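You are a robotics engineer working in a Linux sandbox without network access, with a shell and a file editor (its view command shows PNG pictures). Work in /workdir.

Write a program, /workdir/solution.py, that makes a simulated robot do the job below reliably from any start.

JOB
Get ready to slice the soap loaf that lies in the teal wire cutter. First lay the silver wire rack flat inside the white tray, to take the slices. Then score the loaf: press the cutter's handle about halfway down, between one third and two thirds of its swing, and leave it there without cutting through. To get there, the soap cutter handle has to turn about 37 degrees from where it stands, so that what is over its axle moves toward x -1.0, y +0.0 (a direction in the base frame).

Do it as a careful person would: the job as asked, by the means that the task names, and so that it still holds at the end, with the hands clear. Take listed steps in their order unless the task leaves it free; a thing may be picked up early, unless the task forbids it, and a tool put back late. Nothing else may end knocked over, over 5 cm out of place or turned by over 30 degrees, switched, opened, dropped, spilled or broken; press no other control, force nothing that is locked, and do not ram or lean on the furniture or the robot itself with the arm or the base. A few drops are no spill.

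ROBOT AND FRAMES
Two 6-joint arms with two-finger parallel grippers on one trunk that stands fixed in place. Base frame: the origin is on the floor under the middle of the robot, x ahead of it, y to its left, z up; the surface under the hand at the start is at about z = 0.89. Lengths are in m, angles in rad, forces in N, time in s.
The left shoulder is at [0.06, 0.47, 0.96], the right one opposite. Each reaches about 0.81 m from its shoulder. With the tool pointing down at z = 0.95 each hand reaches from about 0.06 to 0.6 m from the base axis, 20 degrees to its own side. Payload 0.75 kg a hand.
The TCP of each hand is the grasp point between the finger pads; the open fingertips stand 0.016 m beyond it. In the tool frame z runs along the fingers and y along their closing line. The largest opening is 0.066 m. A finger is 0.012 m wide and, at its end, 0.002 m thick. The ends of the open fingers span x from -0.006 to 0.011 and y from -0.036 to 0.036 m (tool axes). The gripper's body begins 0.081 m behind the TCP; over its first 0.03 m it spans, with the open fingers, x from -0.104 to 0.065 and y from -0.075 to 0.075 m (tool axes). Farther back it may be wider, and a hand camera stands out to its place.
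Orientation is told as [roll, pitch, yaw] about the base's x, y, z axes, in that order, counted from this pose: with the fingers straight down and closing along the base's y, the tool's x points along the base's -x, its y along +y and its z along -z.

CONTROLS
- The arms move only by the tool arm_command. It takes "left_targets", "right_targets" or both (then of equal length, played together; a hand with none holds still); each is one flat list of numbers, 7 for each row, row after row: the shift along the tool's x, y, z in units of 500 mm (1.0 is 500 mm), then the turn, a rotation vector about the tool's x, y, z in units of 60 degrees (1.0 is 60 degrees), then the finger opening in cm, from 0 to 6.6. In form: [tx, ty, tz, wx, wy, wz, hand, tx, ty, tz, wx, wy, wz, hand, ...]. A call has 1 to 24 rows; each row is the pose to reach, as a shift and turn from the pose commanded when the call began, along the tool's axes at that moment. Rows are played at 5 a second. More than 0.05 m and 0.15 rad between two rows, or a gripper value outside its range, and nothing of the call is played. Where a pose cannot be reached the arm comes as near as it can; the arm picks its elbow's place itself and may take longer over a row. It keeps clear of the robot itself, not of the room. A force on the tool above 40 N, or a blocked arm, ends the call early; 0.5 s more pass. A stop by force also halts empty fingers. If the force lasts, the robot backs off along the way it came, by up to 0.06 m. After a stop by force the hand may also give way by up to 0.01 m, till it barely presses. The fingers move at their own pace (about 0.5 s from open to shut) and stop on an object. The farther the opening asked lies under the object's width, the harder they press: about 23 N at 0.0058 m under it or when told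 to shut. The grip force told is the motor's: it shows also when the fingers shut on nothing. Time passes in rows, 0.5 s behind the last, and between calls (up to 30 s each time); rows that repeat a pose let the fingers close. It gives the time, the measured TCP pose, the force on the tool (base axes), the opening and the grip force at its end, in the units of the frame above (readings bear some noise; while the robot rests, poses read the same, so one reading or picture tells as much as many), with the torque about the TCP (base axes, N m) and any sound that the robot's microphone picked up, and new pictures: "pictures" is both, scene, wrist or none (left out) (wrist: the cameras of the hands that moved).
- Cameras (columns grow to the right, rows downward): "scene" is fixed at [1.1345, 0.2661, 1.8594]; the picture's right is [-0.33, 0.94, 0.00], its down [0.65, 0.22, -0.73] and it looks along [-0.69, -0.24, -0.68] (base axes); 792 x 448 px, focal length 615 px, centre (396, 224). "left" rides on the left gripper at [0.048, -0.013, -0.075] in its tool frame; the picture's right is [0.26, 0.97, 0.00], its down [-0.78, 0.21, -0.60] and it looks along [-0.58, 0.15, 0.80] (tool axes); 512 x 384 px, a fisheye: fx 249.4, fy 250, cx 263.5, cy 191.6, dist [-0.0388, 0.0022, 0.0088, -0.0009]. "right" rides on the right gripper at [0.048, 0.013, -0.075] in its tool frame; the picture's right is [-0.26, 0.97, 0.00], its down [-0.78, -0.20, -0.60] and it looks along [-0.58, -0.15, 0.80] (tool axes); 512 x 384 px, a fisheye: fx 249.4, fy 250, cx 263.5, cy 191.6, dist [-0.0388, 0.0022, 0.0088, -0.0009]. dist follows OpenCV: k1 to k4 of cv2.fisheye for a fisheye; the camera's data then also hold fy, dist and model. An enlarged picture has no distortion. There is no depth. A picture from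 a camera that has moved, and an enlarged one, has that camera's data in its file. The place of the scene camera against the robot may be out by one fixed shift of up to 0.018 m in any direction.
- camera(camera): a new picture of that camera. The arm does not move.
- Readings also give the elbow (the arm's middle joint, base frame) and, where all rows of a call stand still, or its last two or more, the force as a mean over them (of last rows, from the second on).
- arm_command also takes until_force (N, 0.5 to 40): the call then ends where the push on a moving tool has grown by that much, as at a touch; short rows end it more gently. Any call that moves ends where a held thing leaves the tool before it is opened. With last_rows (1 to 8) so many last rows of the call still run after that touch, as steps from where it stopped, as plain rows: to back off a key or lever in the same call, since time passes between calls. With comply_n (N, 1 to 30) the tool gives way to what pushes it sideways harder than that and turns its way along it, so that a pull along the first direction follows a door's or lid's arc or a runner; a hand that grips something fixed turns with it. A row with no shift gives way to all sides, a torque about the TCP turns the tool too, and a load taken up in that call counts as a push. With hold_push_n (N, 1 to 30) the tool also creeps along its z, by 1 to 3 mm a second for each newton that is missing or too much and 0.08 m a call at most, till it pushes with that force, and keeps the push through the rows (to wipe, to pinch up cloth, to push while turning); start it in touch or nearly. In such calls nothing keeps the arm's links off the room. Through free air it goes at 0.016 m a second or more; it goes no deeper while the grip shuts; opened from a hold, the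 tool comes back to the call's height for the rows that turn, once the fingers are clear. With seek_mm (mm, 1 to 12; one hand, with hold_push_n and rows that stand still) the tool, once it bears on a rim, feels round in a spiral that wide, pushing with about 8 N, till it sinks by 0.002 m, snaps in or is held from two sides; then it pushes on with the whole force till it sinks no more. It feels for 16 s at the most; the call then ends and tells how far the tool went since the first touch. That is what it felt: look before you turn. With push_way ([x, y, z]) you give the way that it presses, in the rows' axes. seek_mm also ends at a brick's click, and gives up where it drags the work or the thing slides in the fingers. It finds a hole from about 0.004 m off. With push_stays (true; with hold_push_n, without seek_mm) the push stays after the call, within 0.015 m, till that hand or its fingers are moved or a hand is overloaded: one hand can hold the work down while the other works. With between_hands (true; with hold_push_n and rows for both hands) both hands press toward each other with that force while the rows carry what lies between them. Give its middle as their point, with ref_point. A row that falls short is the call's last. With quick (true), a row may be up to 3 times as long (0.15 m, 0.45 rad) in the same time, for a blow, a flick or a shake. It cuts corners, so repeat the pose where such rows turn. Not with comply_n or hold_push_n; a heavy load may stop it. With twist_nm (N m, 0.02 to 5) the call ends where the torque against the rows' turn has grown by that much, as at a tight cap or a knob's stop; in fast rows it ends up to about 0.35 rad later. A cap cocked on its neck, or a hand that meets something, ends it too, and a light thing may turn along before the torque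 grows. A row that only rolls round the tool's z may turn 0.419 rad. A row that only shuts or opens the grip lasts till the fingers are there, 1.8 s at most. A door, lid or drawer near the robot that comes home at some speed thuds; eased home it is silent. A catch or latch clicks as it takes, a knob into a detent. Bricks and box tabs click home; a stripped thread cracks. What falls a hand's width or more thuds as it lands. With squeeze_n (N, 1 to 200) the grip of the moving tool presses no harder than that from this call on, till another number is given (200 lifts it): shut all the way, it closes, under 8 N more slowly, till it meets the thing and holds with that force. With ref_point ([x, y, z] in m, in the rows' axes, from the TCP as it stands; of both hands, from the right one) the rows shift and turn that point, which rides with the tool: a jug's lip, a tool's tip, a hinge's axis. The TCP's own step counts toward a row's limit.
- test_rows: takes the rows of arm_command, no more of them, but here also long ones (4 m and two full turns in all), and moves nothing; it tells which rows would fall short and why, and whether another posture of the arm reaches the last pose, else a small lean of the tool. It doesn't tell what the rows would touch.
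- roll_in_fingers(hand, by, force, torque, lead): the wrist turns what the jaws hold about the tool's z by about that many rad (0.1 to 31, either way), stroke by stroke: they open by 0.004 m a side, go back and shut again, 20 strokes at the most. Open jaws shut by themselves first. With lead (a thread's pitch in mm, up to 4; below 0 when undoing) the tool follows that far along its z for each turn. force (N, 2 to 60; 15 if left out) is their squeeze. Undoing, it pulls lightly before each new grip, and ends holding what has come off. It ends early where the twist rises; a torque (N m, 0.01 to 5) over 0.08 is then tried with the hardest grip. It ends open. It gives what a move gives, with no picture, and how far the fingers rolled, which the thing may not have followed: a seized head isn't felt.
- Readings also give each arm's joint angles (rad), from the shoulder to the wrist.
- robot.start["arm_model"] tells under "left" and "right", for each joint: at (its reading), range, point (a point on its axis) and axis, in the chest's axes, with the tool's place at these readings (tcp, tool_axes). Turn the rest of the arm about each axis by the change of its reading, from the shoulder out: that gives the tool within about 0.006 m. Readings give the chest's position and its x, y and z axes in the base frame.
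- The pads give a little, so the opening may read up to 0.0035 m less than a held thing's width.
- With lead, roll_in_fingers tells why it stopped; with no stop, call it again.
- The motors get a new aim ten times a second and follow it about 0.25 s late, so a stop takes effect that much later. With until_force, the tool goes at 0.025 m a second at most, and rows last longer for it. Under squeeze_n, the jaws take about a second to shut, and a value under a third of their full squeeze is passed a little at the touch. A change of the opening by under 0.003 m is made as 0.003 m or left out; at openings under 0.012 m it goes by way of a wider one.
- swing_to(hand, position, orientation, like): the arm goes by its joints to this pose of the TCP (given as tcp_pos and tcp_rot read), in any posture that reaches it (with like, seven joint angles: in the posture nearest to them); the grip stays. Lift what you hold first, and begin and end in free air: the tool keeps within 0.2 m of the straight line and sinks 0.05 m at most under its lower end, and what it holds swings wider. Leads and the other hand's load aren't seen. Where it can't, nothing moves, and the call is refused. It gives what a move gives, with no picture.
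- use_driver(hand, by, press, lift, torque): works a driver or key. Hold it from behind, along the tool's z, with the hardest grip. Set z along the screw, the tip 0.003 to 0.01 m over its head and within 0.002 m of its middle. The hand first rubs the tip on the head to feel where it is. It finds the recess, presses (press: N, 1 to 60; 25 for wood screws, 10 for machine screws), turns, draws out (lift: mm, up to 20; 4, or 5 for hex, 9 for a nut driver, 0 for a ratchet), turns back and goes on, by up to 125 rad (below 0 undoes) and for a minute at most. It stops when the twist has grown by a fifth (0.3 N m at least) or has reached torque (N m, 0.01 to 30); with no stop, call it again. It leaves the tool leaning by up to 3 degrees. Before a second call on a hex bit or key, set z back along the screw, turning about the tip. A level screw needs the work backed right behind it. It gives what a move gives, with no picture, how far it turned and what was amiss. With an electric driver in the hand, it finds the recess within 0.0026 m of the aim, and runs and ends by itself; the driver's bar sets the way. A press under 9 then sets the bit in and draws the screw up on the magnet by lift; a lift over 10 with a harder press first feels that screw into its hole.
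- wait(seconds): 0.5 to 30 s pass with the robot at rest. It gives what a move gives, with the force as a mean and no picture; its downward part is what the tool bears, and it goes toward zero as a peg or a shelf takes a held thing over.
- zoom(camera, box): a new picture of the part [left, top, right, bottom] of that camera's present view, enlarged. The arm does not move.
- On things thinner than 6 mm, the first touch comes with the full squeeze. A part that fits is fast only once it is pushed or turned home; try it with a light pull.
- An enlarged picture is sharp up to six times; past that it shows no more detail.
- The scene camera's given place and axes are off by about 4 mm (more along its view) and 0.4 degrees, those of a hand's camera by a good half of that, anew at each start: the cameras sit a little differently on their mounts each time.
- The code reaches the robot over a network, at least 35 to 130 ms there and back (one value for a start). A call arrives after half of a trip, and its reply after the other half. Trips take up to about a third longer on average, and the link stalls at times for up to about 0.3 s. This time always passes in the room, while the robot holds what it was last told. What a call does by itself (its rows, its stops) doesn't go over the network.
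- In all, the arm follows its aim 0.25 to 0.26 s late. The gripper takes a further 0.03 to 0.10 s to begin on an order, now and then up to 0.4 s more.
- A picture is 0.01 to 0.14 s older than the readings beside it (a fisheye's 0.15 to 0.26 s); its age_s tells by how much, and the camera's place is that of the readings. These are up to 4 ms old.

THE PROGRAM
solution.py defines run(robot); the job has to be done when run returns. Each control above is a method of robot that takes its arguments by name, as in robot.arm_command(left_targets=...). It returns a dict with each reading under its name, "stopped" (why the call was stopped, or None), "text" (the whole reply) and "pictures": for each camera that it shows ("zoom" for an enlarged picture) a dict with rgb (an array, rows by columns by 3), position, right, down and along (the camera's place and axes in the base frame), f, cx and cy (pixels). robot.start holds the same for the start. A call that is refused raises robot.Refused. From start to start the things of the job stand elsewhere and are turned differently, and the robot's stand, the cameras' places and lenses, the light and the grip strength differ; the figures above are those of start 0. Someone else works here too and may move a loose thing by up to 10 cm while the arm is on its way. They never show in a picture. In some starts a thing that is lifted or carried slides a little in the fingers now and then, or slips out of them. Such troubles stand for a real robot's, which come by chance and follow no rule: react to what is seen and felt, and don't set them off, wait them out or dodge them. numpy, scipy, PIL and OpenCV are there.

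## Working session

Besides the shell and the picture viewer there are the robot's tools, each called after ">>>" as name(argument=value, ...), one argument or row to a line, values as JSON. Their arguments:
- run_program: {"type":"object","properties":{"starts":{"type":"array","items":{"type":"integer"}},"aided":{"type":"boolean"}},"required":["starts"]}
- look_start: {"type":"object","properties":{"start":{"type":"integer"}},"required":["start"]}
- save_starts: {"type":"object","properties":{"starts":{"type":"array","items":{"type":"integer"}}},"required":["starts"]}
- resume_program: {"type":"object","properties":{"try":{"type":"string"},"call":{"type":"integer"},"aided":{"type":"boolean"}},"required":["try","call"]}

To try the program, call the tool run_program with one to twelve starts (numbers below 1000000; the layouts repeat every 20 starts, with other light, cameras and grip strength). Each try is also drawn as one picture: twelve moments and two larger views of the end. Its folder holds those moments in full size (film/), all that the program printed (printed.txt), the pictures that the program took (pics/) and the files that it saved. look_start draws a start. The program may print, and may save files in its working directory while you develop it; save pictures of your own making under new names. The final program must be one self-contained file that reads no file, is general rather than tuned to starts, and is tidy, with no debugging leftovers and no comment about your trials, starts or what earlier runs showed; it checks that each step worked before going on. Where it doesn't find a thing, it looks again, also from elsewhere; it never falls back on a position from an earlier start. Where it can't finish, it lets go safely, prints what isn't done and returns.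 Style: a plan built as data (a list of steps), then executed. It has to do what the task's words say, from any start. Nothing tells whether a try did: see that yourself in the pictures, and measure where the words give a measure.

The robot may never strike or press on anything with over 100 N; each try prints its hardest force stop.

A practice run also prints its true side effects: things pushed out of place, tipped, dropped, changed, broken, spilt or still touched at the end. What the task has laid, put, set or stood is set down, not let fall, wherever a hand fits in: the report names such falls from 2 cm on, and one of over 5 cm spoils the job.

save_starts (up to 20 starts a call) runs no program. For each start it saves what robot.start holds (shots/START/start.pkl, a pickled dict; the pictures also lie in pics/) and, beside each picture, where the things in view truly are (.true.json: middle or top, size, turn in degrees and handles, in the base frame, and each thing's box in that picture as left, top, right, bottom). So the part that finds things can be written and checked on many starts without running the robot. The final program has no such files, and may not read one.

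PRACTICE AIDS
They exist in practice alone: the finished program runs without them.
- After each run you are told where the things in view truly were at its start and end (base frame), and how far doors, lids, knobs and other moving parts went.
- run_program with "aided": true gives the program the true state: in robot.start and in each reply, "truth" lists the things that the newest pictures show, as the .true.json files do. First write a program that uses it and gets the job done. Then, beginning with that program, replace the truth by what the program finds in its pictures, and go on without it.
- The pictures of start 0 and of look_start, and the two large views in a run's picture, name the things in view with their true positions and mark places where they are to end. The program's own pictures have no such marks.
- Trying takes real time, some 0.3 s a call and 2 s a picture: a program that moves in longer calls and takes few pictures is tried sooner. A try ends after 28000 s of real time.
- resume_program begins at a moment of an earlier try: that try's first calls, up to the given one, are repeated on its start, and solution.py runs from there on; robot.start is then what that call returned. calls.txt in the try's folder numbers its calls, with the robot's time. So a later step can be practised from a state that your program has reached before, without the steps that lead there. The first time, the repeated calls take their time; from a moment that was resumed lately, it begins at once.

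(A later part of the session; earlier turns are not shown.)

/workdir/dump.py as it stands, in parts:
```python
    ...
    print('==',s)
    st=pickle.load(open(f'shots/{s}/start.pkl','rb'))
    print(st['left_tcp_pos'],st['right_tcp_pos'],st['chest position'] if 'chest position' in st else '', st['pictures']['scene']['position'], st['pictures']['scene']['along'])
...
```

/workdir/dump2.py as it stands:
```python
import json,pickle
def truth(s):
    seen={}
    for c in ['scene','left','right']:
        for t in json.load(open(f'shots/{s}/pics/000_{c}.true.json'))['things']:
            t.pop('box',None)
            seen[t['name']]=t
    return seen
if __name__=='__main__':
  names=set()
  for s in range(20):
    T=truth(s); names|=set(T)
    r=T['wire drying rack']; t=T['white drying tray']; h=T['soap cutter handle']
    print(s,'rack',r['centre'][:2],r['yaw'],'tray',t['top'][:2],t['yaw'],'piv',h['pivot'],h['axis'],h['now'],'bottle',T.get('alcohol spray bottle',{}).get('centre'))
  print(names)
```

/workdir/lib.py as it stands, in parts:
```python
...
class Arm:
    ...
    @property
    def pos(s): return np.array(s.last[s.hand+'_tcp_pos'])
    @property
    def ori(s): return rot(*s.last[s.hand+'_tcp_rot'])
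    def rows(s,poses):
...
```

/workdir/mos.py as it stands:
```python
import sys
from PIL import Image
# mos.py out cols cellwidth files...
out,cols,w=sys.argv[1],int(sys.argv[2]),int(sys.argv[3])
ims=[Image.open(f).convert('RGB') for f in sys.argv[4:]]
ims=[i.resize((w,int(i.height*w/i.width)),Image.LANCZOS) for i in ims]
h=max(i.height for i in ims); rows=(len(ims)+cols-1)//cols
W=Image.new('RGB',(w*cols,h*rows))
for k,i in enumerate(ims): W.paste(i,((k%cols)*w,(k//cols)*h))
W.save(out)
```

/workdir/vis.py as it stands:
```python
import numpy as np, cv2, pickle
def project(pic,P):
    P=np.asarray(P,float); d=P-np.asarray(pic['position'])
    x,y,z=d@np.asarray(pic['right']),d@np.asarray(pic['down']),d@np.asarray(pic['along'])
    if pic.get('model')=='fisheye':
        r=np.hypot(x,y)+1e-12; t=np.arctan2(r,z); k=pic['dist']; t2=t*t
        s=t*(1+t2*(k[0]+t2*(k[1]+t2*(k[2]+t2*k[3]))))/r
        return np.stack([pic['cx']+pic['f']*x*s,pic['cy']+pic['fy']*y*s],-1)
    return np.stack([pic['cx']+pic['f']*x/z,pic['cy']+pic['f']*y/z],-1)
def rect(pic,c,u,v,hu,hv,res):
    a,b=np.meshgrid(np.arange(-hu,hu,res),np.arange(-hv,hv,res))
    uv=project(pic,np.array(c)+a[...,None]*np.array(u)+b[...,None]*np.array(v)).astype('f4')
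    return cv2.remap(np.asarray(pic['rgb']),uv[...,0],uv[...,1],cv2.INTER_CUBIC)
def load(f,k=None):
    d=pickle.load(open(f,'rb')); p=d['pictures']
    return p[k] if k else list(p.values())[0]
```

View /workdir/a.png

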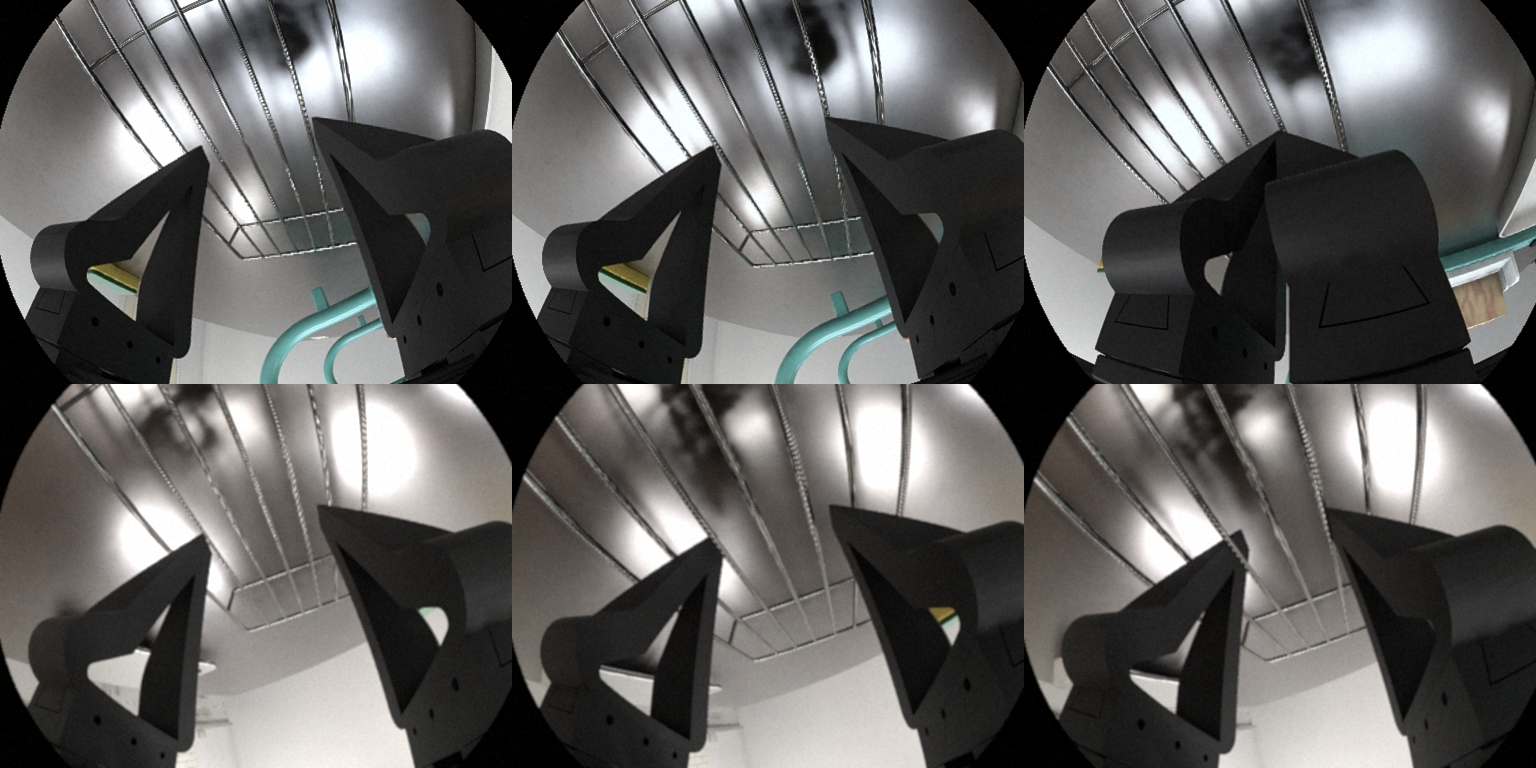

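View /workdir/b.png

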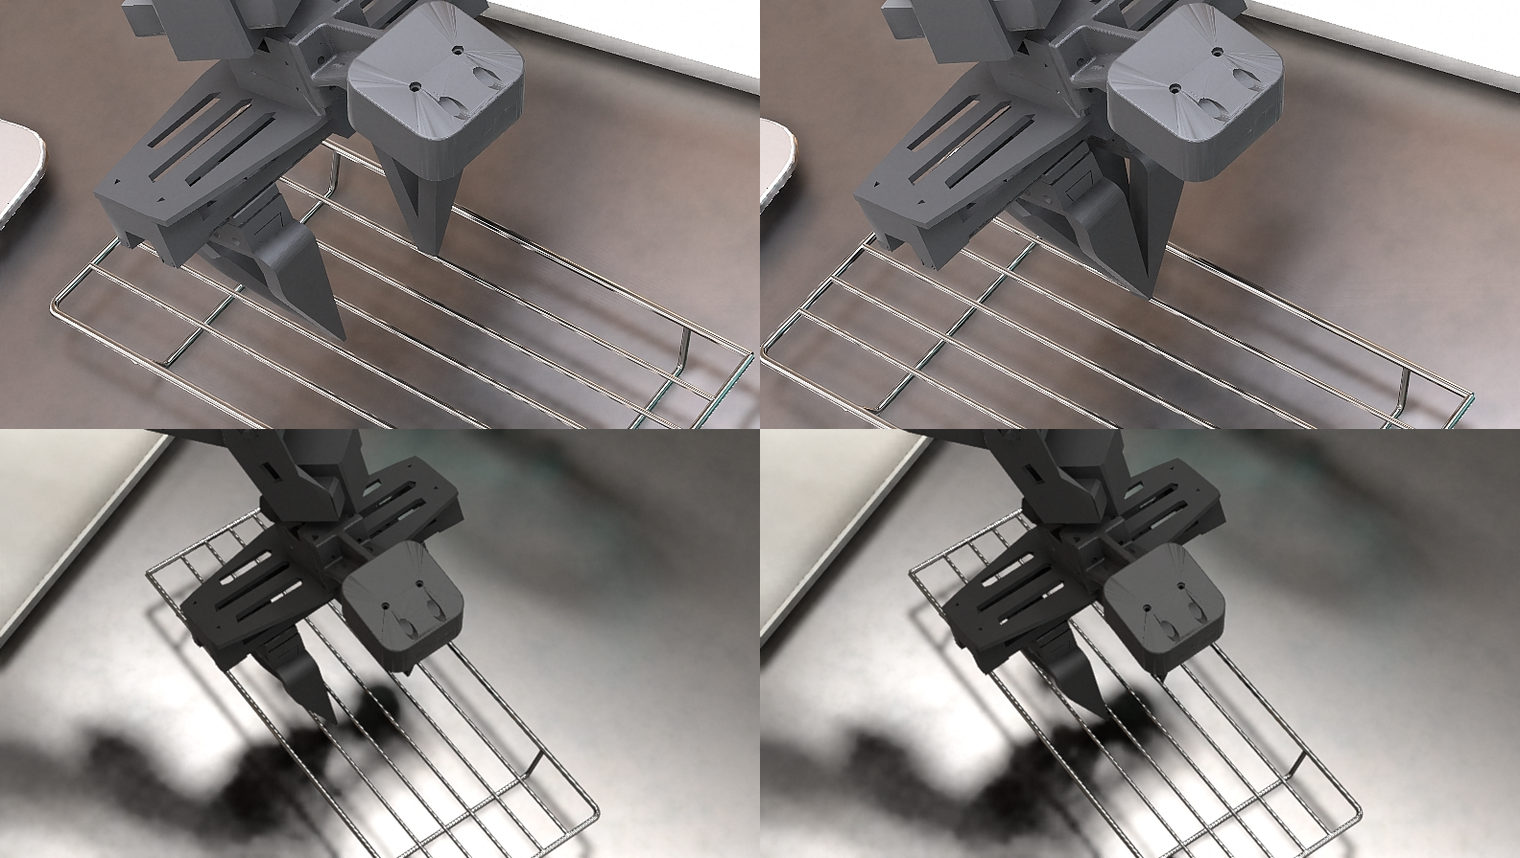

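```bash
cd /workdir; cat >> vis.py <<'E'
def rays(pic,uv):
    uv=np.asarray(uv,float); x=(uv[...,0]-pic['cx'])/pic['f']; y=(uv[...,1]-pic['cy'])/pic.get('fy',pic['f']); z=np.ones_like(x)
    if pic.get('model')=='fisheye':
        rd=np.hypot(x,y)+1e-12; t=rd.copy(); k=pic['dist']
        for _ in range(8):
            t2=t*t; t=rd/(1+t2*(k[0]+t2*(k[1]+t2*(k[2]+t2*k[3]))))
        x,y,z=x*np.sin(t)/rd,y*np.sin(t)/rd,np.cos(t)
    d=x[...,None]*pic['right']+y[...,None]*pic['down']+z[...,None]*pic['along']
    return d/np.linalg.norm(d,axis=-1,keepdims=True)
E
cat > carve.py <<'E'
from vis import *; from lib import rot
import glob
from scipy.optimize import minimize
D=[]
for f in ['runs/002_start0/07_r.pkl','runs/002_start0/09_r.pkl','runs/002_start0/10_r.pkl']+sorted(glob.glob('runs/005_start13/*_r*.pkl'))[1:5]:
    d=pickle.load(open(f,'rb')); p=d['pictures']['right']
    print(f,[k for k in d if 'right' in k or k in('text',)], d.get('right_grip_width'))
    D.append((p,d))
print(D[0][1]['text'])
E
python3 carve.py
```

```text
runs/002_start0/07_r.pkl ['text'] None
runs/002_start0/09_r.pkl ['text'] None
runs/002_start0/10_r.pkl ['text'] None
runs/005_start13/02_rmid.pkl ['text'] None
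runs/005_start13/03_rnear.pkl ['text'] None
runs/005_start13/04_rat.pkl ['text'] None
runs/005_start13/06_rgrip.pkl ['text'] None
taken
```

```bash
cd /workdir; cat > carve.py <<'E'
from vis import *; from lib import rot
def mount(st,h):
    p=st['pictures'][h]; R=rot(*st[h+'_tcp_rot']); t=np.array(st[h+'_tcp_pos'])
    return dict(position=R.T@(p['position']-t),right=R.T@p['right'],down=R.T@p['down'],along=R.T@p['along'])
for s in (0,13,5):
    st=pickle.load(open(f'shots/{s}/start.pkl','rb')); print(mount(st,'right'),{k:st['pictures']['right'][k] for k in('f','cx','cy')})
st=pickle.load(open(f'shots/0/start.pkl','rb')); M=mount(st,'right')
ims=[]
for f,w in [('07',0.066),('10',0.0401),('09',0.0)]:
    p=load(f'runs/002_start0/{f}_r.pkl'); im=(255*(p['rgb']/255.)**0.6).astype('u1')
    ims.append(cv2.resize(im[90:384,0:512],None,fx=1.5,fy=1.5))
    for x in range(0,512,50): cv2.putText(ims[-1],str(x),(int(x*1.5),12),0,0.4,(255,0,0)); cv2.line(ims[-1],(int(x*1.5),0),(int(x*1.5),440),(255,0,0))
    for y in range(100,384,50): cv2.putText(ims[-1],str(y),(0,int((y-90)*1.5)),0,0.4,(255,0,0)); cv2.line(ims[-1],(0,int((y-90)*1.5)),(768,int((y-90)*1.5)),(255,0,0))
cv2.imwrite('a.png',np.hstack(ims[:2])[...,::-1])
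E
python3 carve.py
```

```text
{'position': array([ 0.04802663,  0.0129    , -0.07506566]), 'right': array([-0.25481406,  0.967     ,  0.00111634]), 'down': array([-0.77604112, -0.2038    , -0.59684687]), 'along': array([-0.57693076, -0.153     ,  0.80238118])} {'f': 249.4, 'cx': 263.5, 'cy': 191.6}
{'position': array([ 0.04794881,  0.01324487, -0.07483485]), 'right': array([-2.54233216e-01,  9.67193473e-01,  9.63214659e-04]), 'down': array([-0.7770251 , -0.2036694 , -0.59570108]), 'along': array([-0.57592419, -0.15225066,  0.80312754])} {'f': 249.4, 'cx': 263.5, 'cy': 191.6}
{'position': array([ 0.04738704,  0.01235924, -0.07481703]), 'right': array([-2.57909988e-01,  9.66178055e-01,  4.52557500e-04]), 'down': array([-0.77434792, -0.20646716, -0.59815683]), 'along': array([-0.57788478, -0.1545815 ,  0.80134714])} {'f': 249.4, 'cx': 263.5, 'cy': 191.6}
```

View /workdir/a.png

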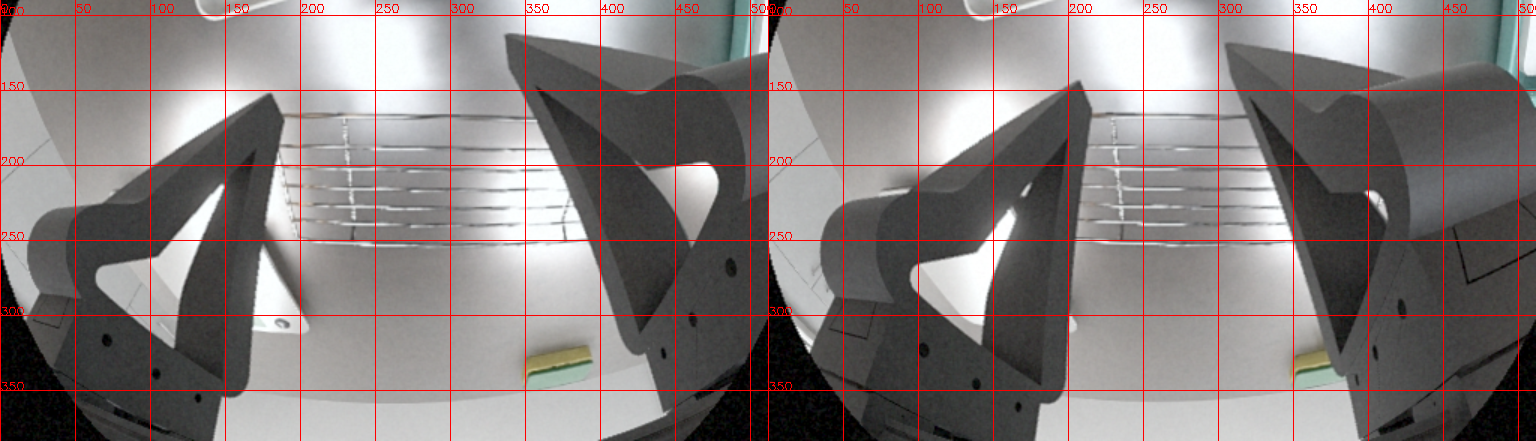

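```bash
cd /workdir; cat > carve2.py <<'E'
exec(open('carve.py').read().split('for s in')[0])
st=pickle.load(open(f'shots/0/start.pkl','rb')); M=mount(st,'right'); cam=dict(st['pictures']['right'],**M)
def tri(name,sg,obs):
    A=0;b=0
    for w,uv in obs:
        d=rays(cam,uv); o=cam['position']-[0,sg*w/2,0]; Q=np.eye(3)-np.outer(d,d); A=A+Q;b=b+Q@o
    pl=[]
    for w,uv in obs:
        d=rays(cam,uv); o=cam['position']-[0,sg*w/2,0]; pl.append(((o-d*o[1]/d[1])*1000).round(1))
    print(name,(np.linalg.solve(A,b)*1000).round(1),pl)
tri('LA',-1,[(.066,(181,152)),(.0401,(207,144)),(0,(256,131))])
tri('LB',-1,[(.066,(189,168)),(.0401,(215,162))])
tri('Lin',-1,[(.066,(165,350)),(.0401,(197,355))])
tri('RA',1,[(.066,(337,113)),(.0401,(305,119)),(0,(256,131))])
tri('RB',1,[(.066,(338,133)),(.0401,(308,139))])
tri('Rin',1,[(.066,(420,325)),(.0401,(380,339))])
tri('Lnotch',-1,[(.066,(105,261)),(.0401,(139,258))])
tri('Lholetip',-1,[(.066,(170,190)),(.0401,(200,181))])
tri('Rholetip',1,[(.066,(356,147)),(.0401,(320,153))])
tri('Lk',-1,[(.066,(53,288)),(.0401,(82,292))])
tri('Rk',1,[(.066,(426,153)),(.0401,(372,163))])
tri('Lk2',-1,[(.066,(100,226)),(.0401,(133,218))])
E
python3 carve2.py
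```

```text
LA [12.4  0.3 14.6] [array([11.9,  0. , 15.7]), array([12.6,  0. , 14.2]), array([11.3,  0. , 17.7])]
LB [ 1.8 -1.4 18.9] [array([ 3.3,  0. , 16.2]), array([ 3.5,  0. , 14.9])]
Lin [-24.4  -8.3 -54.1] [array([-13.3,   0. , -56.9]), array([ -9.9,   0. , -58.6])]
RA [11.9  0.1 16.5] [array([12.3,  0. , 15.7]), array([12.1,  0. , 16.5]), array([11.3,  0. , 17.7])]
RB [ 2.7 -0.3 17.6] [array([ 2. ,  0. , 19.1]), array([ 0.6,  0. , 21.9])]
Rin [-24.    7.8 -55.7] [array([ -3.9,   0. , -61. ]), array([ 13.5,   0. , -65.9])]
Lnotch [ 13.6  -6.5 -43. ] [array([ 17.9,   0. , -47. ]), array([ 19.3,   0. , -48.3])]
Lholetip [ 6.8 -1.1 -4. ] [array([ 7.6,  0. , -5.8]), array([ 8.4,  0. , -6.3])]
Rholetip [ 5.8  1.4 -1.6] [array([ 8.4,  0. , -6.6]), array([ 13. ,   0. , -13.8])]
Lk [ 21.9 -10.  -58.5] [array([ 26.6,   0. , -61.4]), array([ 28. ,   0. , -62.4])]
Rk [ 21.2   7.4 -36.1] [array([ 28.4,   0. , -46.7]), array([ 34.9,   0. , -55.9])]
Lk2 [ 20.5  -6.4 -36.5] [array([ 23.8,   0. , -41.3]), array([ 25.1,   0. , -42.7])]
```

```bash
cd /workdir; cat > p1_vision.py <<'E'
"""Lay the wire rack in the tray, then press the soap cutter's handle halfway down."""
import cv2
import numpy as np
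from scipy.ndimage import gaussian_filter1d, map_coordinates, maximum_filter
from scipy.optimize import least_squares, minimize
from scipy.spatial.transform import Rotation

UP = np.array([0.0, 0.0, 1.0])
TABLE_Z = 0.89


# ---------------------------------------------------------------- geometry

def unit(v):
    v = np.asarray(v, float)
    return v / np.linalg.norm(v, axis=-1, keepdims=True)


def turn(rotvec):
    return Rotation.from_rotvec(rotvec).as_matrix()


def wrap_half(angle):
    """The smallest turn that equals angle for a thing with half-turn symmetry."""
    return (angle + np.pi / 2) % np.pi - np.pi / 2


class Pose:
    """A rigid placement: position p and axes R (as columns)."""

    def __init__(self, p, R):
        self.p, self.R = np.array(p, float), np.array(R, float)

    @staticmethod
    def flat(x, y, z, yaw):
        return Pose([x, y, z], turn(yaw * UP))

    @property
    def yaw(self):
        return np.arctan2(self.R[1, 0], self.R[0, 0])

    @property
    def tilt(self):
        return np.arccos(np.clip(self.R[2, 2], -1, 1))

    def __call__(self, points):
        return np.asarray(points) @ self.R.T + self.p

    def __matmul__(self, other):
        return Pose(self(other.p), self.R @ other.R)

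    def inverse(self):
        return Pose(-self.R.T @ self.p, self.R.T)

    def shifted(self, by):
        return Pose(self.p + by, self.R)

    def nudged(self, six):
        return Pose(self.p + six[:3], turn(six[3:]) @ self.R)

    def to(self, other):
        """The shift and the rotation vector that lead from here to other."""
        return np.r_[other.p - self.p, Rotation.from_matrix(other.R @ self.R.T).as_rotvec()]


# ---------------------------------------------------------------- pictures

class View:
    """A picture with its camera, and the pixels in which the room can be seen."""

    def __init__(self, picture):
        self.data = picture
        self.rgb = np.ascontiguousarray(picture["rgb"], np.uint8)
        axes = np.column_stack([picture[k] for k in ("right", "down", "along")])
        self.pose = Pose(picture["position"], Rotation.from_matrix(axes).as_matrix())
        self.f = picture["f"]
        self.fisheye = picture.get("model") == "fisheye"
        self.clear = np.zeros(self.rgb.shape[:2], np.uint8)
        self.clear[2:-2, 2:-2] = 1
        if self.fisheye:
            v, u = np.indices(self.clear.shape)
            self.clear[np.hypot(u - picture["cx"], v - picture["cy"]) > self.f] = 0

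    def project(self, points):
        x, y, z = np.moveaxis((np.asarray(points) - self.pose.p) @ self.pose.R, -1, 0)
        if self.fisheye:
            r = np.hypot(x, y) + 1e-12
            t = np.arctan2(r, z)
            scale = t * np.polyval([*self.data["dist"][::-1], 1], np.minimum(t, 1.6) ** 2) / r
        else:
            scale = 1 / np.maximum(z, 1e-6)
        return np.stack([self.data["cx"] + self.f * x * scale,
                         self.data["cy"] + self.data.get("fy", self.f) * y * scale], -1)

    def metres_per_pixel(self, points):
        return np.linalg.norm(np.asarray(points) - self.pose.p, axis=-1) / self.f

    def hide(self, corners, margin):
        """Mark the convex body with these corners as something that blocks the view."""
        corners = np.asarray(corners)
        share = np.linspace(0, 1, 7)[:, None, None, None]
        pixels = self.project((share * corners[:, None] + (1 - share) * corners).reshape(-1, 3))
        hull = cv2.convexHull(np.clip(pixels, -4000, 4000).astype(np.int32))
        cv2.fillConvexPoly(self.clear, hull, 0)
        cv2.polylines(self.clear, [hull], True, 0, 2 * margin)

    def thin_marks(self, at):
        """How much each pixel looks like a wire, bright or dark, at the distance of this point."""
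        size = 2 * int(np.clip(0.004 / self.metres_per_pixel(at), 3, 12)) + 1
        grey = cv2.cvtColor(self.rgb, cv2.COLOR_RGB2GRAY)
        contrast = np.abs(cv2.GaussianBlur(grey.astype(np.float32), (0, 0), 0.5) - cv2.medianBlur(grey, size))
        return contrast ** 2 / (contrast ** 2 + 14.0 ** 2)


def sample(image, pixels):
    return map_coordinates(image, [pixels[..., 1], pixels[..., 0]], output=np.float32, order=1)


def seen_from_above(view, images, middle, reach, cell):
    """Redraw images of this view onto the level square round middle (columns along x, rows along y)."""
    steps = np.arange(-int(reach / cell), int(reach / cell) + 1) * cell
    x, y = np.meshgrid(steps, steps)
    pixels = view.project(np.stack([x, y, 0 * x], -1) + middle).astype(np.float32)
    return [cv2.remap(image.astype(np.float32), pixels, None, cv2.INTER_LINEAR) for image in images]


def search_level(images, score, middle, within, cell, yaws, count):
    """The best places and turns of a pattern; score rates every cell of the turned top views."""
    n = len(images[0])
    steps = (np.arange(n) - n // 2) * cell
    inside = np.hypot(*np.meshgrid(steps, steps)) <= within
    found = []
    for yaw in yaws:
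        warp = cv2.getRotationMatrix2D((n // 2, n // 2), np.degrees(yaw), 1)
        rating = score(*[cv2.warpAffine(image, warp, (n, n)) for image in images])
        rating[~inside] = -1e9
        rows, columns = np.nonzero(inside & (rating == maximum_filter(rating, 7)))
        for k in np.argsort(-rating[rows, columns])[:count]:
            place = middle + turn(yaw * UP) @ [steps[columns[k]], steps[rows[k]], 0]
            found.append((rating[rows[k], columns[k]], Pose.flat(*place, yaw)))
    return found


def distinct(found, count):
    """The best few of these rated poses that are not the same find twice."""
    kept = []
    for _, pose in sorted(found, key=lambda f: -f[0]):
        if all(np.linalg.norm(pose.p - k.p) > 0.009 or abs(wrap_half(pose.yaw - k.yaw)) > 0.09 for k in kept):
            kept.append(pose)
            if len(kept) == count:
                break
    return kept


def lines_at(image, offsets, cell, length, axis):
    """For each cell, the sum of image along lines of this length at these offsets along axis."""
    n = int(length / cell) | 1
    sums = cv2.boxFilter(image, -1, (n, 1) if axis == 0 else (1, n), normalize=False,
                         borderType=cv2.BORDER_CONSTANT)
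    return cell * sum(np.roll(sums, -round(o / cell), axis) for o in offsets)


def smooth(image, sigma, axis):
    n = int(6 * sigma) | 1
    return cv2.GaussianBlur(image, (1, n) if axis == 0 else (n, 1), sigma, sigmaY=sigma)


class Outline:
    """A thing's straight lines, cut into short pieces that are looked for one by one."""

    def __init__(self, lines, piece):
        self.points, self.radius, self.line = [], [], []
        for k, (a, b, radius) in enumerate(lines):
            a, b = np.array(a, float), np.array(b, float)
            n = round(np.linalg.norm(b - a) / piece)
            for i in range(n):
                self.points.append(a + np.outer((i + np.linspace(0.04, 0.96, 13)) / n, b - a))
                self.radius.append(radius)
                self.line.append(k)
        self.points, self.radius, self.line = map(np.array, (self.points, self.radius, self.line))

    def look(self, view, marks, pose, within):
        """Per piece: its pixel as found, its normal, its blur in pixels, its strength, and whether it is in view."""
        points = pose(self.points)
        pixels = view.project(points)
        along = pixels[:, -1] - pixels[:, 0]
        normal = unit(along[:, ::-1] * [1, -1] + 1e-9)
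        size = view.metres_per_pixel(points[:, 6])
        blur = np.maximum(0.9, self.radius / size)
        across = 0.5 * blur[:, None] * np.arange(-28, 29)
        grid = pixels[:, None] + across[:, :, None, None] * normal[:, None, None]
        clear = sample(view.clear, grid)
        profile = (sample(marks, grid) * clear).mean(-1)
        ridge = gaussian_filter1d(profile, 2, mode="nearest") - gaussian_filter1d(profile, 6, mode="nearest")
        liked = ridge * np.exp(-0.5 * (across * size[:, None] / within) ** 2)
        rows, best = np.arange(len(ridge)), np.clip(liked.argmax(1), 1, 55)
        a, b, c = ridge[rows, best - 1], ridge[rows, best], ridge[rows, best + 1]
        fine = np.clip(0.5 * (a - c) / np.minimum(a - 2 * b + c, -1e-6), -1, 1)
        found = pixels[:, 6] + (across[rows, best] + 0.5 * blur * fine)[:, None] * normal
        seen = (clear[:, 25:32].mean((1, 2)) > 0.8) & (np.linalg.norm(along, axis=1) > 2)
        return found, normal, blur, np.clip(b / 0.08, 0, 1) * seen, seen

    def fit(self, view, marks, guess, slack):
        """Pull the pose onto the picture. Gives it, with each piece's support (0 to 1) and whether it is in view."""
        pose, middles = guess, self.points[:, 6]
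        for within in (0.005, 0.004, 0.003, 0.003, 0.002, 0.002, 0.0015):
            found, normal, blur, strength, seen = self.look(view, marks, pose, within)
            width = np.maximum(blur, 0.5 * within / view.metres_per_pixel(pose(middles)))

            def misses(at):
                return ((view.project(at(middles)) - found) * normal).sum(1)

            for _ in range(3):
                miss = misses(pose)
                slope = np.column_stack([(misses(pose.nudged(d)) - miss) / 1e-5 for d in 1e-5 * np.eye(6)])
                weight = strength / (1 + (miss / width) ** 2) ** 2 / blur ** 2
                firm = np.diag(1 / np.square(slack))
                step = np.linalg.solve(slope.T @ (weight[:, None] * slope) + firm,
                                       -slope.T @ (weight * miss) - firm @ guess.to(pose))
                pose = pose.nudged(step)
        return pose, strength * np.exp(-0.5 * (misses(pose) / blur) ** 2), seen


# ---------------------------------------------------------------- the rack

# The rack's frame: x along the wires, origin in the middle of the inner wires.
RACK_HALF_LENGTH, RACK_HALF_WIDTH, RACK_HEIGHT = 0.125, 0.055, 0.021
INNER_WIRES = 0.0166 * np.arange(-2, 3)
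FRAME_DROP = 0.0025
RACK = Outline(
    [([-RACK_HALF_LENGTH, y, 0], [RACK_HALF_LENGTH, y, 0], 0.0011) for y in INNER_WIRES]
    + [([-0.12, s * RACK_HALF_WIDTH, -FRAME_DROP], [0.12, s * RACK_HALF_WIDTH, -FRAME_DROP], 0.0016) for s in (-1, 1)]
    + [([s * RACK_HALF_LENGTH, -0.05, -FRAME_DROP], [s * RACK_HALF_LENGTH, 0.05, -FRAME_DROP], 0.0016) for s in (-1, 1)]
    + [([s * 0.086, -0.044, -0.0195], [s * 0.086, 0.044, -0.0195], 0.0014) for s in (-1, 1)],
    piece=0.018)


def find_rack(view, middle, within, yaws, heights=(0.0,), slack=(0.02, 0.02, 0.01, 0.01, 0.01, 0.2)):
    """The rack's pose in this view and the share of its wires that support it, or None."""
    cell = 0.0015
    marks = view.thin_marks(middle)
    blurred = cv2.GaussianBlur(marks, (0, 0), max(0.3, 0.4 * cell / view.metres_per_pixel(middle)))

    def comb(image):
        long, short = [smooth(image, 0.002 / cell, axis) - smooth(image, 0.005 / cell, axis) for axis in (0, 1)]
        wires = [*INNER_WIRES, -RACK_HALF_WIDTH, RACK_HALF_WIDTH]
        return (lines_at(long, wires, cell, 2 * RACK_HALF_LENGTH, 0)
                + lines_at(short, [-RACK_HALF_LENGTH, RACK_HALF_LENGTH], cell, 2 * RACK_HALF_WIDTH, 1))

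    found = []
    for height in heights:
        at = middle + height * UP
        tops = seen_from_above(view, [blurred * view.clear], at, within + 0.15, cell)
        found += search_level(tops, comb, at, within, cell, yaws, 3)
    return best_rack(view, marks, distinct(found, 10), slack)


def best_rack(view, marks, guesses, slack):
    best, most = None, 0
    for guess in guesses:
        pose, support, seen = RACK.fit(view, marks, guess, slack)
        rating = support.sum() - 0.2 * seen.sum()
        if rating > most:
            best, most = (pose, support.sum() / seen.sum(), support, seen), rating
    return best


# ---------------------------------------------------------------- the hands

FINGER_PARTS = 0.001 * np.array([
    [[2, 0, 17], [13, 0, 17], [2, 2, 17], [13, 2, 17], [23, 5, -40], [23, 26, -36], [-25, 7, -55], [-25, 26, -55]],
    [[20, 7, -37], [22, 30, -33], [29, 7, -50], [29, 40, -42], [29, 7, -72], [29, 45, -72], [-25, 7, -55], [-25, 45, -72]],
])


def hide_fingers(view, tool, opening):
    for side in (-1, 1):
        for part in FINGER_PARTS:
            view.hide(tool((part + [0, opening / 2, 0]) * [1, side, 1]), 3)
E
cat > tv.py <<'E'
from p1_vision import *
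import pickle,time,glob,sys
from dump2 import truth
def draw(view,pose,O=RACK,sup=None,scale=1):
    im=view.rgb.copy(); im[view.clear==0]=im[view.clear==0]//2+np.array([60,0,0],'u1')
    if pose is not None:
      for i,p in enumerate(view.project(pose(O.points))):
        c=(0,255,0) if sup is None or sup[i]>0.4 else (255,0,0)
        for q in p[::6]: cv2.circle(im,tuple(np.clip(q*8,-1e5,1e5).astype(int).tolist()),8,c,-1,cv2.LINE_AA,3)
    return im
def tile(ims,cols,name,w=512):
    ims=[cv2.resize(i,(w,int(i.shape[0]*w/i.shape[1])),interpolation=cv2.INTER_AREA) for i in ims]
    h=max(i.shape[0] for i in ims); ims=[np.pad(i,((0,h-i.shape[0]),(0,0),(0,0))) for i in ims]
    while len(ims)%cols: ims.append(ims[0]*0)
    cv2.imwrite(name,np.vstack([np.hstack(ims[i:i+cols]) for i in range(0,len(ims),cols)])[...,::-1])
def mount(s,h='right'):
    st=pickle.load(open(f'shots/{s}/start.pkl','rb'))
    return Pose(st[h+'_tcp_pos'],Rotation.from_euler('xyz',st[h+'_tcp_rot']).as_matrix()@np.diag([-1.,1,-1])).inverse()@View(st['pictures'][h]).pose
E
cat > t1.py <<'E'
from tv import *
for s in range(20):
    st=pickle.load(open(f'shots/{s}/start.pkl','rb')); v=View(st['pictures']['scene']); r=truth(s)['wire drying rack']
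    t=time.time(); f=find_rack(v,np.array([0.6,-0.25,0.911]),0.33,np.radians(np.arange(0,180,2)))
    print(s,((f[0].p-[*r['centre'][:2],0.911])*1000).round(),np.degrees(wrap_half(f[0].yaw-np.radians(r['yaw']))).round(1),round(f[1],2),f[3].sum(),round(time.time()-t,1))
ims=[]
for s in (0,13):
  r=truth(s)['wire drying rack']; M=mount(s)
  for f,w in zip(sorted(glob.glob(f'runs/005_start{s}/*_r*.pkl'))[:4],(.066,.066,.046,.046)):
    v=View(pickle.load(open(f,'rb'))['pictures']['right']); tool=v.pose@M.inverse(); hide_fingers(v,tool,w)
    t=time.time(); f=find_rack(v,np.array([*r['centre'][:2],0.911]),0.05,np.radians(r['yaw']+np.arange(-10,11,2)),(-.016,-.008,0,.008,.016),slack=(.02,.02,.02,.1,.1,.2))
    print(s,((f[0].p-[*r['centre'][:2],0.911])*1000).round(1),np.degrees(Pose.flat(0,0,0,np.radians(r['yaw'])).to(f[0])[3:]).round(1),round(f[1],2),f[3].sum(),round(time.time()-t,1))
    ims.append(draw(v,f[0],sup=f[2]))
tile([ims[i] for i in (0,1,3,4,5,7)],3,'a.png')
E
python3 t1.py
```

```text
0 [  6.  -3. -11.] 0.3 0.89 118 1.4
1 [ 5. -6. -7.] 0.1 0.88 118 1.4
2 [-14.   3.  -8.] 0.7 0.9 118 1.4
3 [  2. -12.   1.] 0.2 0.89 118 1.3
4 [-2.  7. -7.] 0.4 0.89 118 1.3
5 [ 5. -4.  4.] 0.2 0.77 118 1.3
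6 [ 9.  5. -9.] 0.1 0.88 118 1.3
7 [  9. -13.  -2.] -0.2 0.84 118 1.3
8 [ 4. -3. -4.] 0.1 0.88 118 1.3
9 [2. 9. 0.] 0.4 0.91 118 1.3
10 [ 4. -8. -3.] 0.2 0.9 118 1.3
11 [-6. -2. -4.] 0.2 0.75 118 1.3
12 [ 0.  4. -5.] 0.2 0.88 118 1.3
13 [ -7. -10.  -0.] 0.5 0.87 118 1.3
14 [12.  9. -4.] -0.4 0.84 118 1.3
15 [-11.  15.   9.] 0.7 0.69 118 1.3
16 [-1.  4. -5.] 0.5 0.92 118 1.3
17 [16. 14.  4.] 0.5 0.88 118 1.4
18 [ 7. -5. -6.] 0.7 0.87 118 1.3
19 [-5. -3.  1.] 0.3 0.78 118 1.4
0 [25.1 12.4 22. ] [-0.5 -5.9  0.9] 0.88 112 0.6
0 [5.5 7.5 0.2] [-0.7 -2.8  0.6] 0.87 95 0.6
0 [ 6.8 15.6  0.9] [-1.5 -4.4  0.4] 0.84 86 0.6
0 [14.2 17.6  1.3] [-0.9 -3.9  0.4] 0.87 72 0.6
13 [-1.5  4.9  1.4] [-0.9 -0.2  2.1] 0.89 92 0.6
13 [-1.1  2.4  1.1] [-0.7 -0.1  2.2] 0.86 85 0.5
13 [-11.4   5.4   2. ] [ 0.3 -1.6  2.4] 0.76 62 0.5
13 [-7.3  3.8  0.7] [-0.3  0.2  2.1] 0.75 57 0.5
```

View /workdir/a.png

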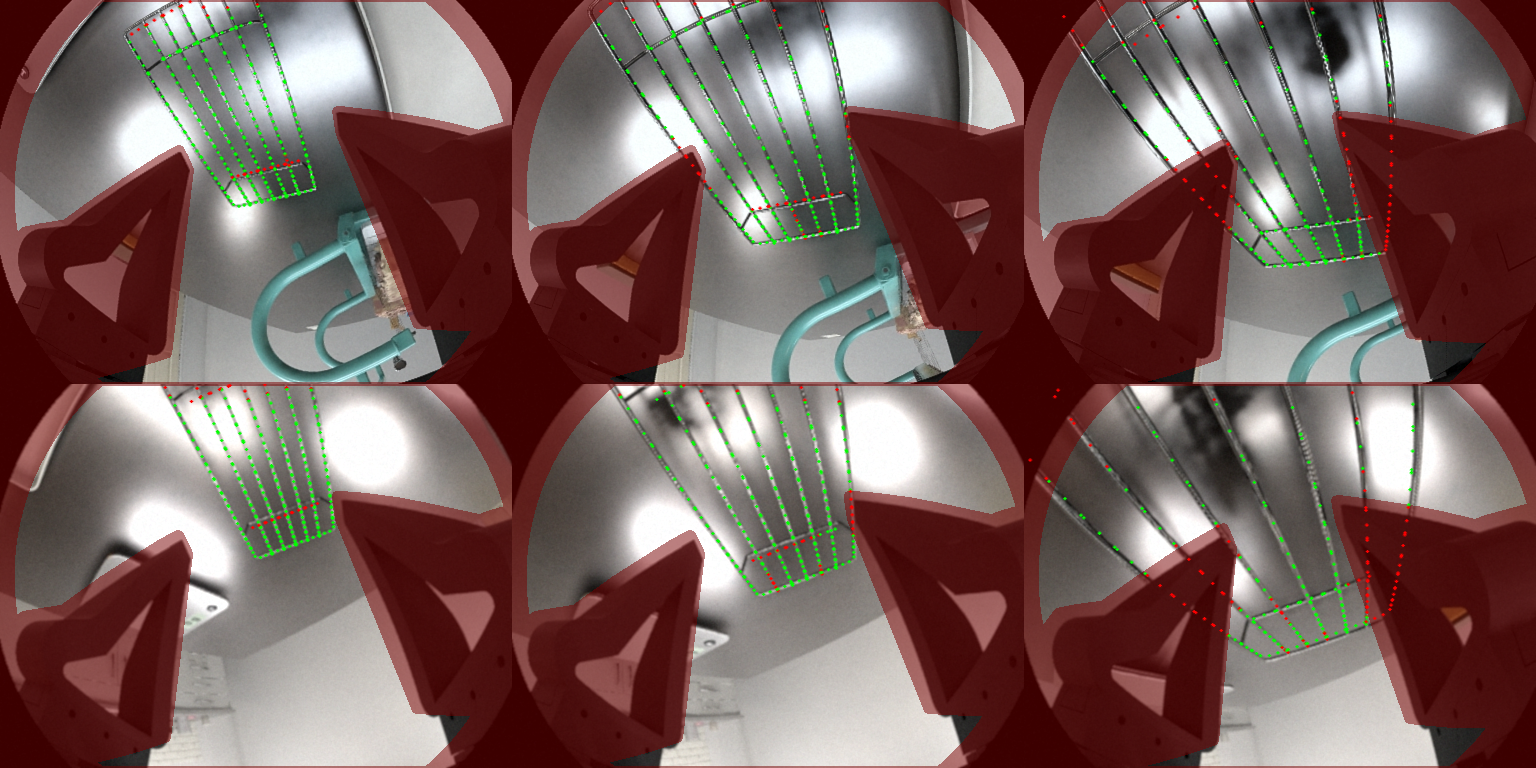

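```bash
cd /workdir; cat > t2.py <<'E'
from tv import *
def model(q):
    sp,hw,hl,fd,su,sw=q
    return Outline([([-.125,y,0],[.125,y,0],.0011) for y in sp*np.arange(-2,3)]+[([-.12,s*hw,-fd],[.12,s*hw,-fd],.0016) for s in(-1,1)]+[([s*hl,-.05,-fd],[s*hl,.05,-fd],.0016) for s in(-1,1)]+[([s*su,-.044,-sw],[s*su,.044,-sw],.0014) for s in(-1,1)],.018)
q=np.array([.0166,.055,.125,.0025,.086,.0195])
V=[]
fs=[(0,f,w) for f,w in zip(sorted(glob.glob(f'runs/005_start0/*_r*.pkl'))[:3],(.066,.066,.046))]+[(13,f,w) for f,w in zip(sorted(glob.glob(f'runs/005_start13/*_r*.pkl'))[:4],(.066,.066,.046,.046))]+[(0,f'runs/002_start0/{n}_r.pkl',.066) for n in('03','04','07')]
for s,f,w in fs:
    r=truth(s)['wire drying rack']; v=View(pickle.load(open(f,'rb'))['pictures']['right']); hide_fingers(v,v.pose@mount(s).inverse(),w)
    c=np.array([*r['centre'][:2],0.911]); m=v.thin_marks(c)
    p=find_rack(v,c,0.05,np.radians(r['yaw']+np.arange(-10,11,2)),(-.016,-.008,0,.008,.016),slack=(.02,.02,.02,.1,.1,.2))[0]
    V.append([v,m,p,c])
for it in range(4):
    O=model(q); obs=[]
    for e in V:
        v,m,p,c=e
        fits=[O.fit(v,m,p.shifted(p.R[:,0]*d),(.02,.02,.02,.1,.1,.2)) for d in np.arange(-.02,.021,.005)]
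        p,sup,seen=max(fits,key=lambda f:f[1].sum()+2*f[1][O.line>6].sum()); e[2]=p
        obs.append(O.look(v,m,p,.003))
        if it==3: print(((p.p-c)*1000).round(1),[f'{sup[O.line==k].sum():.1f}/{seen[O.line==k].sum()}' for k in range(11)])
    def res(x):
        qq=np.r_[x[0],.055,x[1:5]]; P=model(qq).points[:,6]; out=[]
        for i,(e,o) in enumerate(zip(V,obs)):
            out.append(((e[0].project(e[2].nudged(x[5+6*i:11+6*i])(P))-o[0])*o[1]).sum(1)/o[2]*np.sqrt(o[3]))
        return np.concatenate(out)
    x=least_squares(res,np.r_[q[0],q[2:],np.zeros(6*len(V))],loss='cauchy',f_scale=.7,x_scale=1e-3).x
    q=np.r_[x[0],.055,x[1:5]]; print(q*1000)
    for i,e in enumerate(V): e[2]=e[2].nudged(x[5+6*i:11+6*i])
E
python3 t2.py
```

```text
[ 16.53183557  55.         125.46565565   0.66792982  82.05337962
  19.20905041]
[ 16.57607332  55.         125.45479228   0.27692961  81.74731532
  19.43198468]
[ 16.57123521  55.         125.44292548   0.30065659  81.58901581
  19.42041269]
[24.3  7.8 22.2] ['11.4/13', '11.9/13', '12.7/14', '13.5/14', '13.4/14', '11.6/12', '12.6/13', '5.9/6', '3.0/3', '0.1/5', '4.8/5']
[4.9 2.9 0. ] ['10.8/11', '11.6/12', '9.3/12', '12.7/13', '12.7/13', '7.8/8', '10.8/11', '5.9/6', '0.0/0', '0.1/5', '3.9/4']
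[4.8 2.6 1.5] ['9.7/10', '10.4/11', '9.6/12', '11.8/12', '10.9/11', '2.9/3', '6.9/7', '5.9/6', '0.0/0', '0.0/4', '2.0/2']
[-5.5  6.4  0.7] ['11.9/12', '11.6/12', '10.7/11', '10.3/11', '10.5/11', '11.7/12', '7.7/8', '0.0/0', '5.9/6', '0.1/2', '4.4/5']
[-4.7  3.7  0.4] ['9.3/12', '10.9/11', '10.9/11', '9.1/10', '9.7/10', '11.3/12', '4.9/5', '0.0/0', '5.1/6', '0.6/1', '4.3/5']
[-3.5  2.7  0.7] ['5.4/10', '8.1/11', '10.0/11', '8.7/10', '2.5/3', '7.5/8', '3.0/3', '0.0/0', '4.6/5', '0.1/1', '3.9/4']
[-2.3  1.9  0.4] ['7.4/9', '4.8/9', '7.8/10', '8.8/10', '2.9/3', '4.9/5', '1.8/2', '0.0/0', '4.8/5', '0.0/0', '3.9/4']
[15.8 29.3 33.3] ['0.2/8', '8.9/9', '8.7/9', '8.6/9', '9.6/10', '0.0/7', '3.1/10', '0.0/0', '5.6/6', '0.0/0', '4.2/5']
[ 2.7 11.9 -5.9] ['9.2/10', '9.4/10', '10.2/11', '10.2/11', '11.1/12', '7.8/8', '10.8/12', '0.0/0', '5.8/6', '0.0/1', '4.9/5']
[ 2.  12.6  8. ] ['7.3/8', '9.5/10', '9.3/10', '10.7/11', '10.9/12', '6.8/7', '11.8/12', '0.0/0', '2.9/3', '0.4/1', '4.9/5']
[ 16.57021527  55.         125.31976308   0.29615337  81.45588494
  19.66198101]
```

```bash
cd /workdir; python3 - <<'E'
s=open('t2.py').read()
s=s.replace("sp,hw,hl,fd,su,sw=q","sp,hw,hl,fd,su,sw,su2=q").replace("[([s*su,-.044,-sw],[s*su,.044,-sw],.0014) for s in(-1,1)]","[([s,-.044,-sw],[s,.044,-sw],.0014) for s in(su2,su)]").replace(".086,.0195])",".0775,.0195,-.096])")
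s=s.replace("O.fit(v,m,p.shifted(p.R[:,0]*d),(.02,.02,.02,.1,.1,.2)) for d in np.arange(-.02,.021,.005)]","O.fit(v,m,p.shifted(p.R[:,0]*d)@Pose.flat(0,0,0,a),(.02,.02,.02,.1,.1,.2)) for d in np.arange(-.02,.021,.005) for a in (0,np.pi)]")
s=s.replace("x[1:5]","x[1:6]").replace("x[5+6*i:11+6*i]","x[6+6*i:12+6*i]").replace("for n in('03','04','07')","for n in('04','07')")
open('t2.py','w').write(s)
E
python3 t2.py
```

```text
[ 16.53482386  55.         125.15118258   0.4195353   80.65626012
  19.50031469 -95.08143911]
[ 1.65778506e+01  5.50000000e+01  1.25066626e+02  1.03882140e-01
  8.10120392e+01  1.94433304e+01 -9.53482590e+01]
[ 1.65750180e+01  5.50000000e+01  1.25088563e+02  1.20263263e-01
  8.10324526e+01  1.94678988e+01 -9.53686467e+01]
[24.2  7.3 22.4] ['11.4/13', '11.9/13', '12.7/14', '13.5/14', '13.4/14', '11.6/12', '12.7/13', '5.9/6', '3.0/3', '4.8/5', '4.8/5']
[4.8 2.4 0.2] ['10.8/11', '11.5/12', '9.3/12', '12.7/13', '12.7/13', '7.8/8', '10.8/11', '5.9/6', '0.0/0', '4.9/5', '3.9/4']
[4.7 2.2 1.7] ['9.8/10', '10.4/11', '9.6/12', '11.7/12', '10.9/11', '2.9/3', '7.9/8', '5.9/6', '0.0/0', '4.8/5', '2.0/2']
[-5.   6.2  0.6] ['11.9/12', '11.6/12', '10.7/11', '10.3/11', '10.5/11', '11.6/12', '7.7/8', '0.0/0', '5.9/6', '0.0/0', '4.5/5']
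[-3.4  3.3  0.2] ['9.4/12', '10.9/11', '10.9/11', '9.0/10', '9.7/10', '11.5/12', '4.9/5', '0.0/0', '5.1/6', '0.0/0', '4.3/5']
[-2.9  2.5  0.5] ['5.4/10', '8.1/11', '10.0/11', '8.7/10', '2.5/3', '7.5/8', '3.0/3', '0.0/0', '4.6/5', '0.0/0', '3.9/4']
[-1.4  1.5  0.3] ['6.5/8', '5.0/9', '7.7/10', '8.8/10', '2.9/3', '4.9/5', '1.9/2', '0.0/0', '4.9/5', '0.0/0', '3.9/4']
[ 2.9 11.3 -6.3] ['9.2/10', '9.4/10', '10.2/11', '10.2/11', '11.2/12', '7.8/8', '10.9/12', '0.0/0', '5.9/6', '0.0/0', '4.9/5']
[ 2.1 11.9  7.7] ['7.3/8', '9.5/10', '9.2/10', '10.7/11', '10.9/12', '6.8/7', '11.8/12', '0.0/0', '2.9/3', '0.0/0', '4.9/5']
[ 1.65749949e+01  5.50000000e+01  1.25088827e+02  1.20226741e-01
  8.10339849e+01  1.94678369e+01 -9.53691042e+01]
```

```bash
cd /workdir; cat > t3.py <<'E'
from tv import *
ims=[]
for s in range(12):
    st=pickle.load(open(f'shots/{s}/start.pkl','rb')); v=View(st['pictures']['right']); tool=v.pose@mount(s).inverse()
    row=[]
    for sg,c in ((-1,(180,160)),(1,(343,122))):
        im=cv2.resize((255*(v.rgb[c[1]-20:c[1]+20,c[0]-20:c[0]+20]/255)**.7).astype('u1'),None,fx=4,fy=4,interpolation=cv2.INTER_CUBIC)
        for P in ([.012,sg*.033,.016],[.003,sg*.033,.016]):
            q=(v.project(tool(P))-c+20.5)*4; cv2.circle(im,tuple(q.astype(int).tolist()),3,(255,0,0),-1)
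        row.append(im)
    ims.append(np.hstack(row))
tile(ims,4,'a.png',320)
E
python3 t3.py; python3 mos.py b.png 2 512 $(ls runs/005_start0/pics/*right.png | sed -n '10p') $(ls runs/005_start13/pics/*right.png | sed -n '8p')
```

```text
(no output)
```

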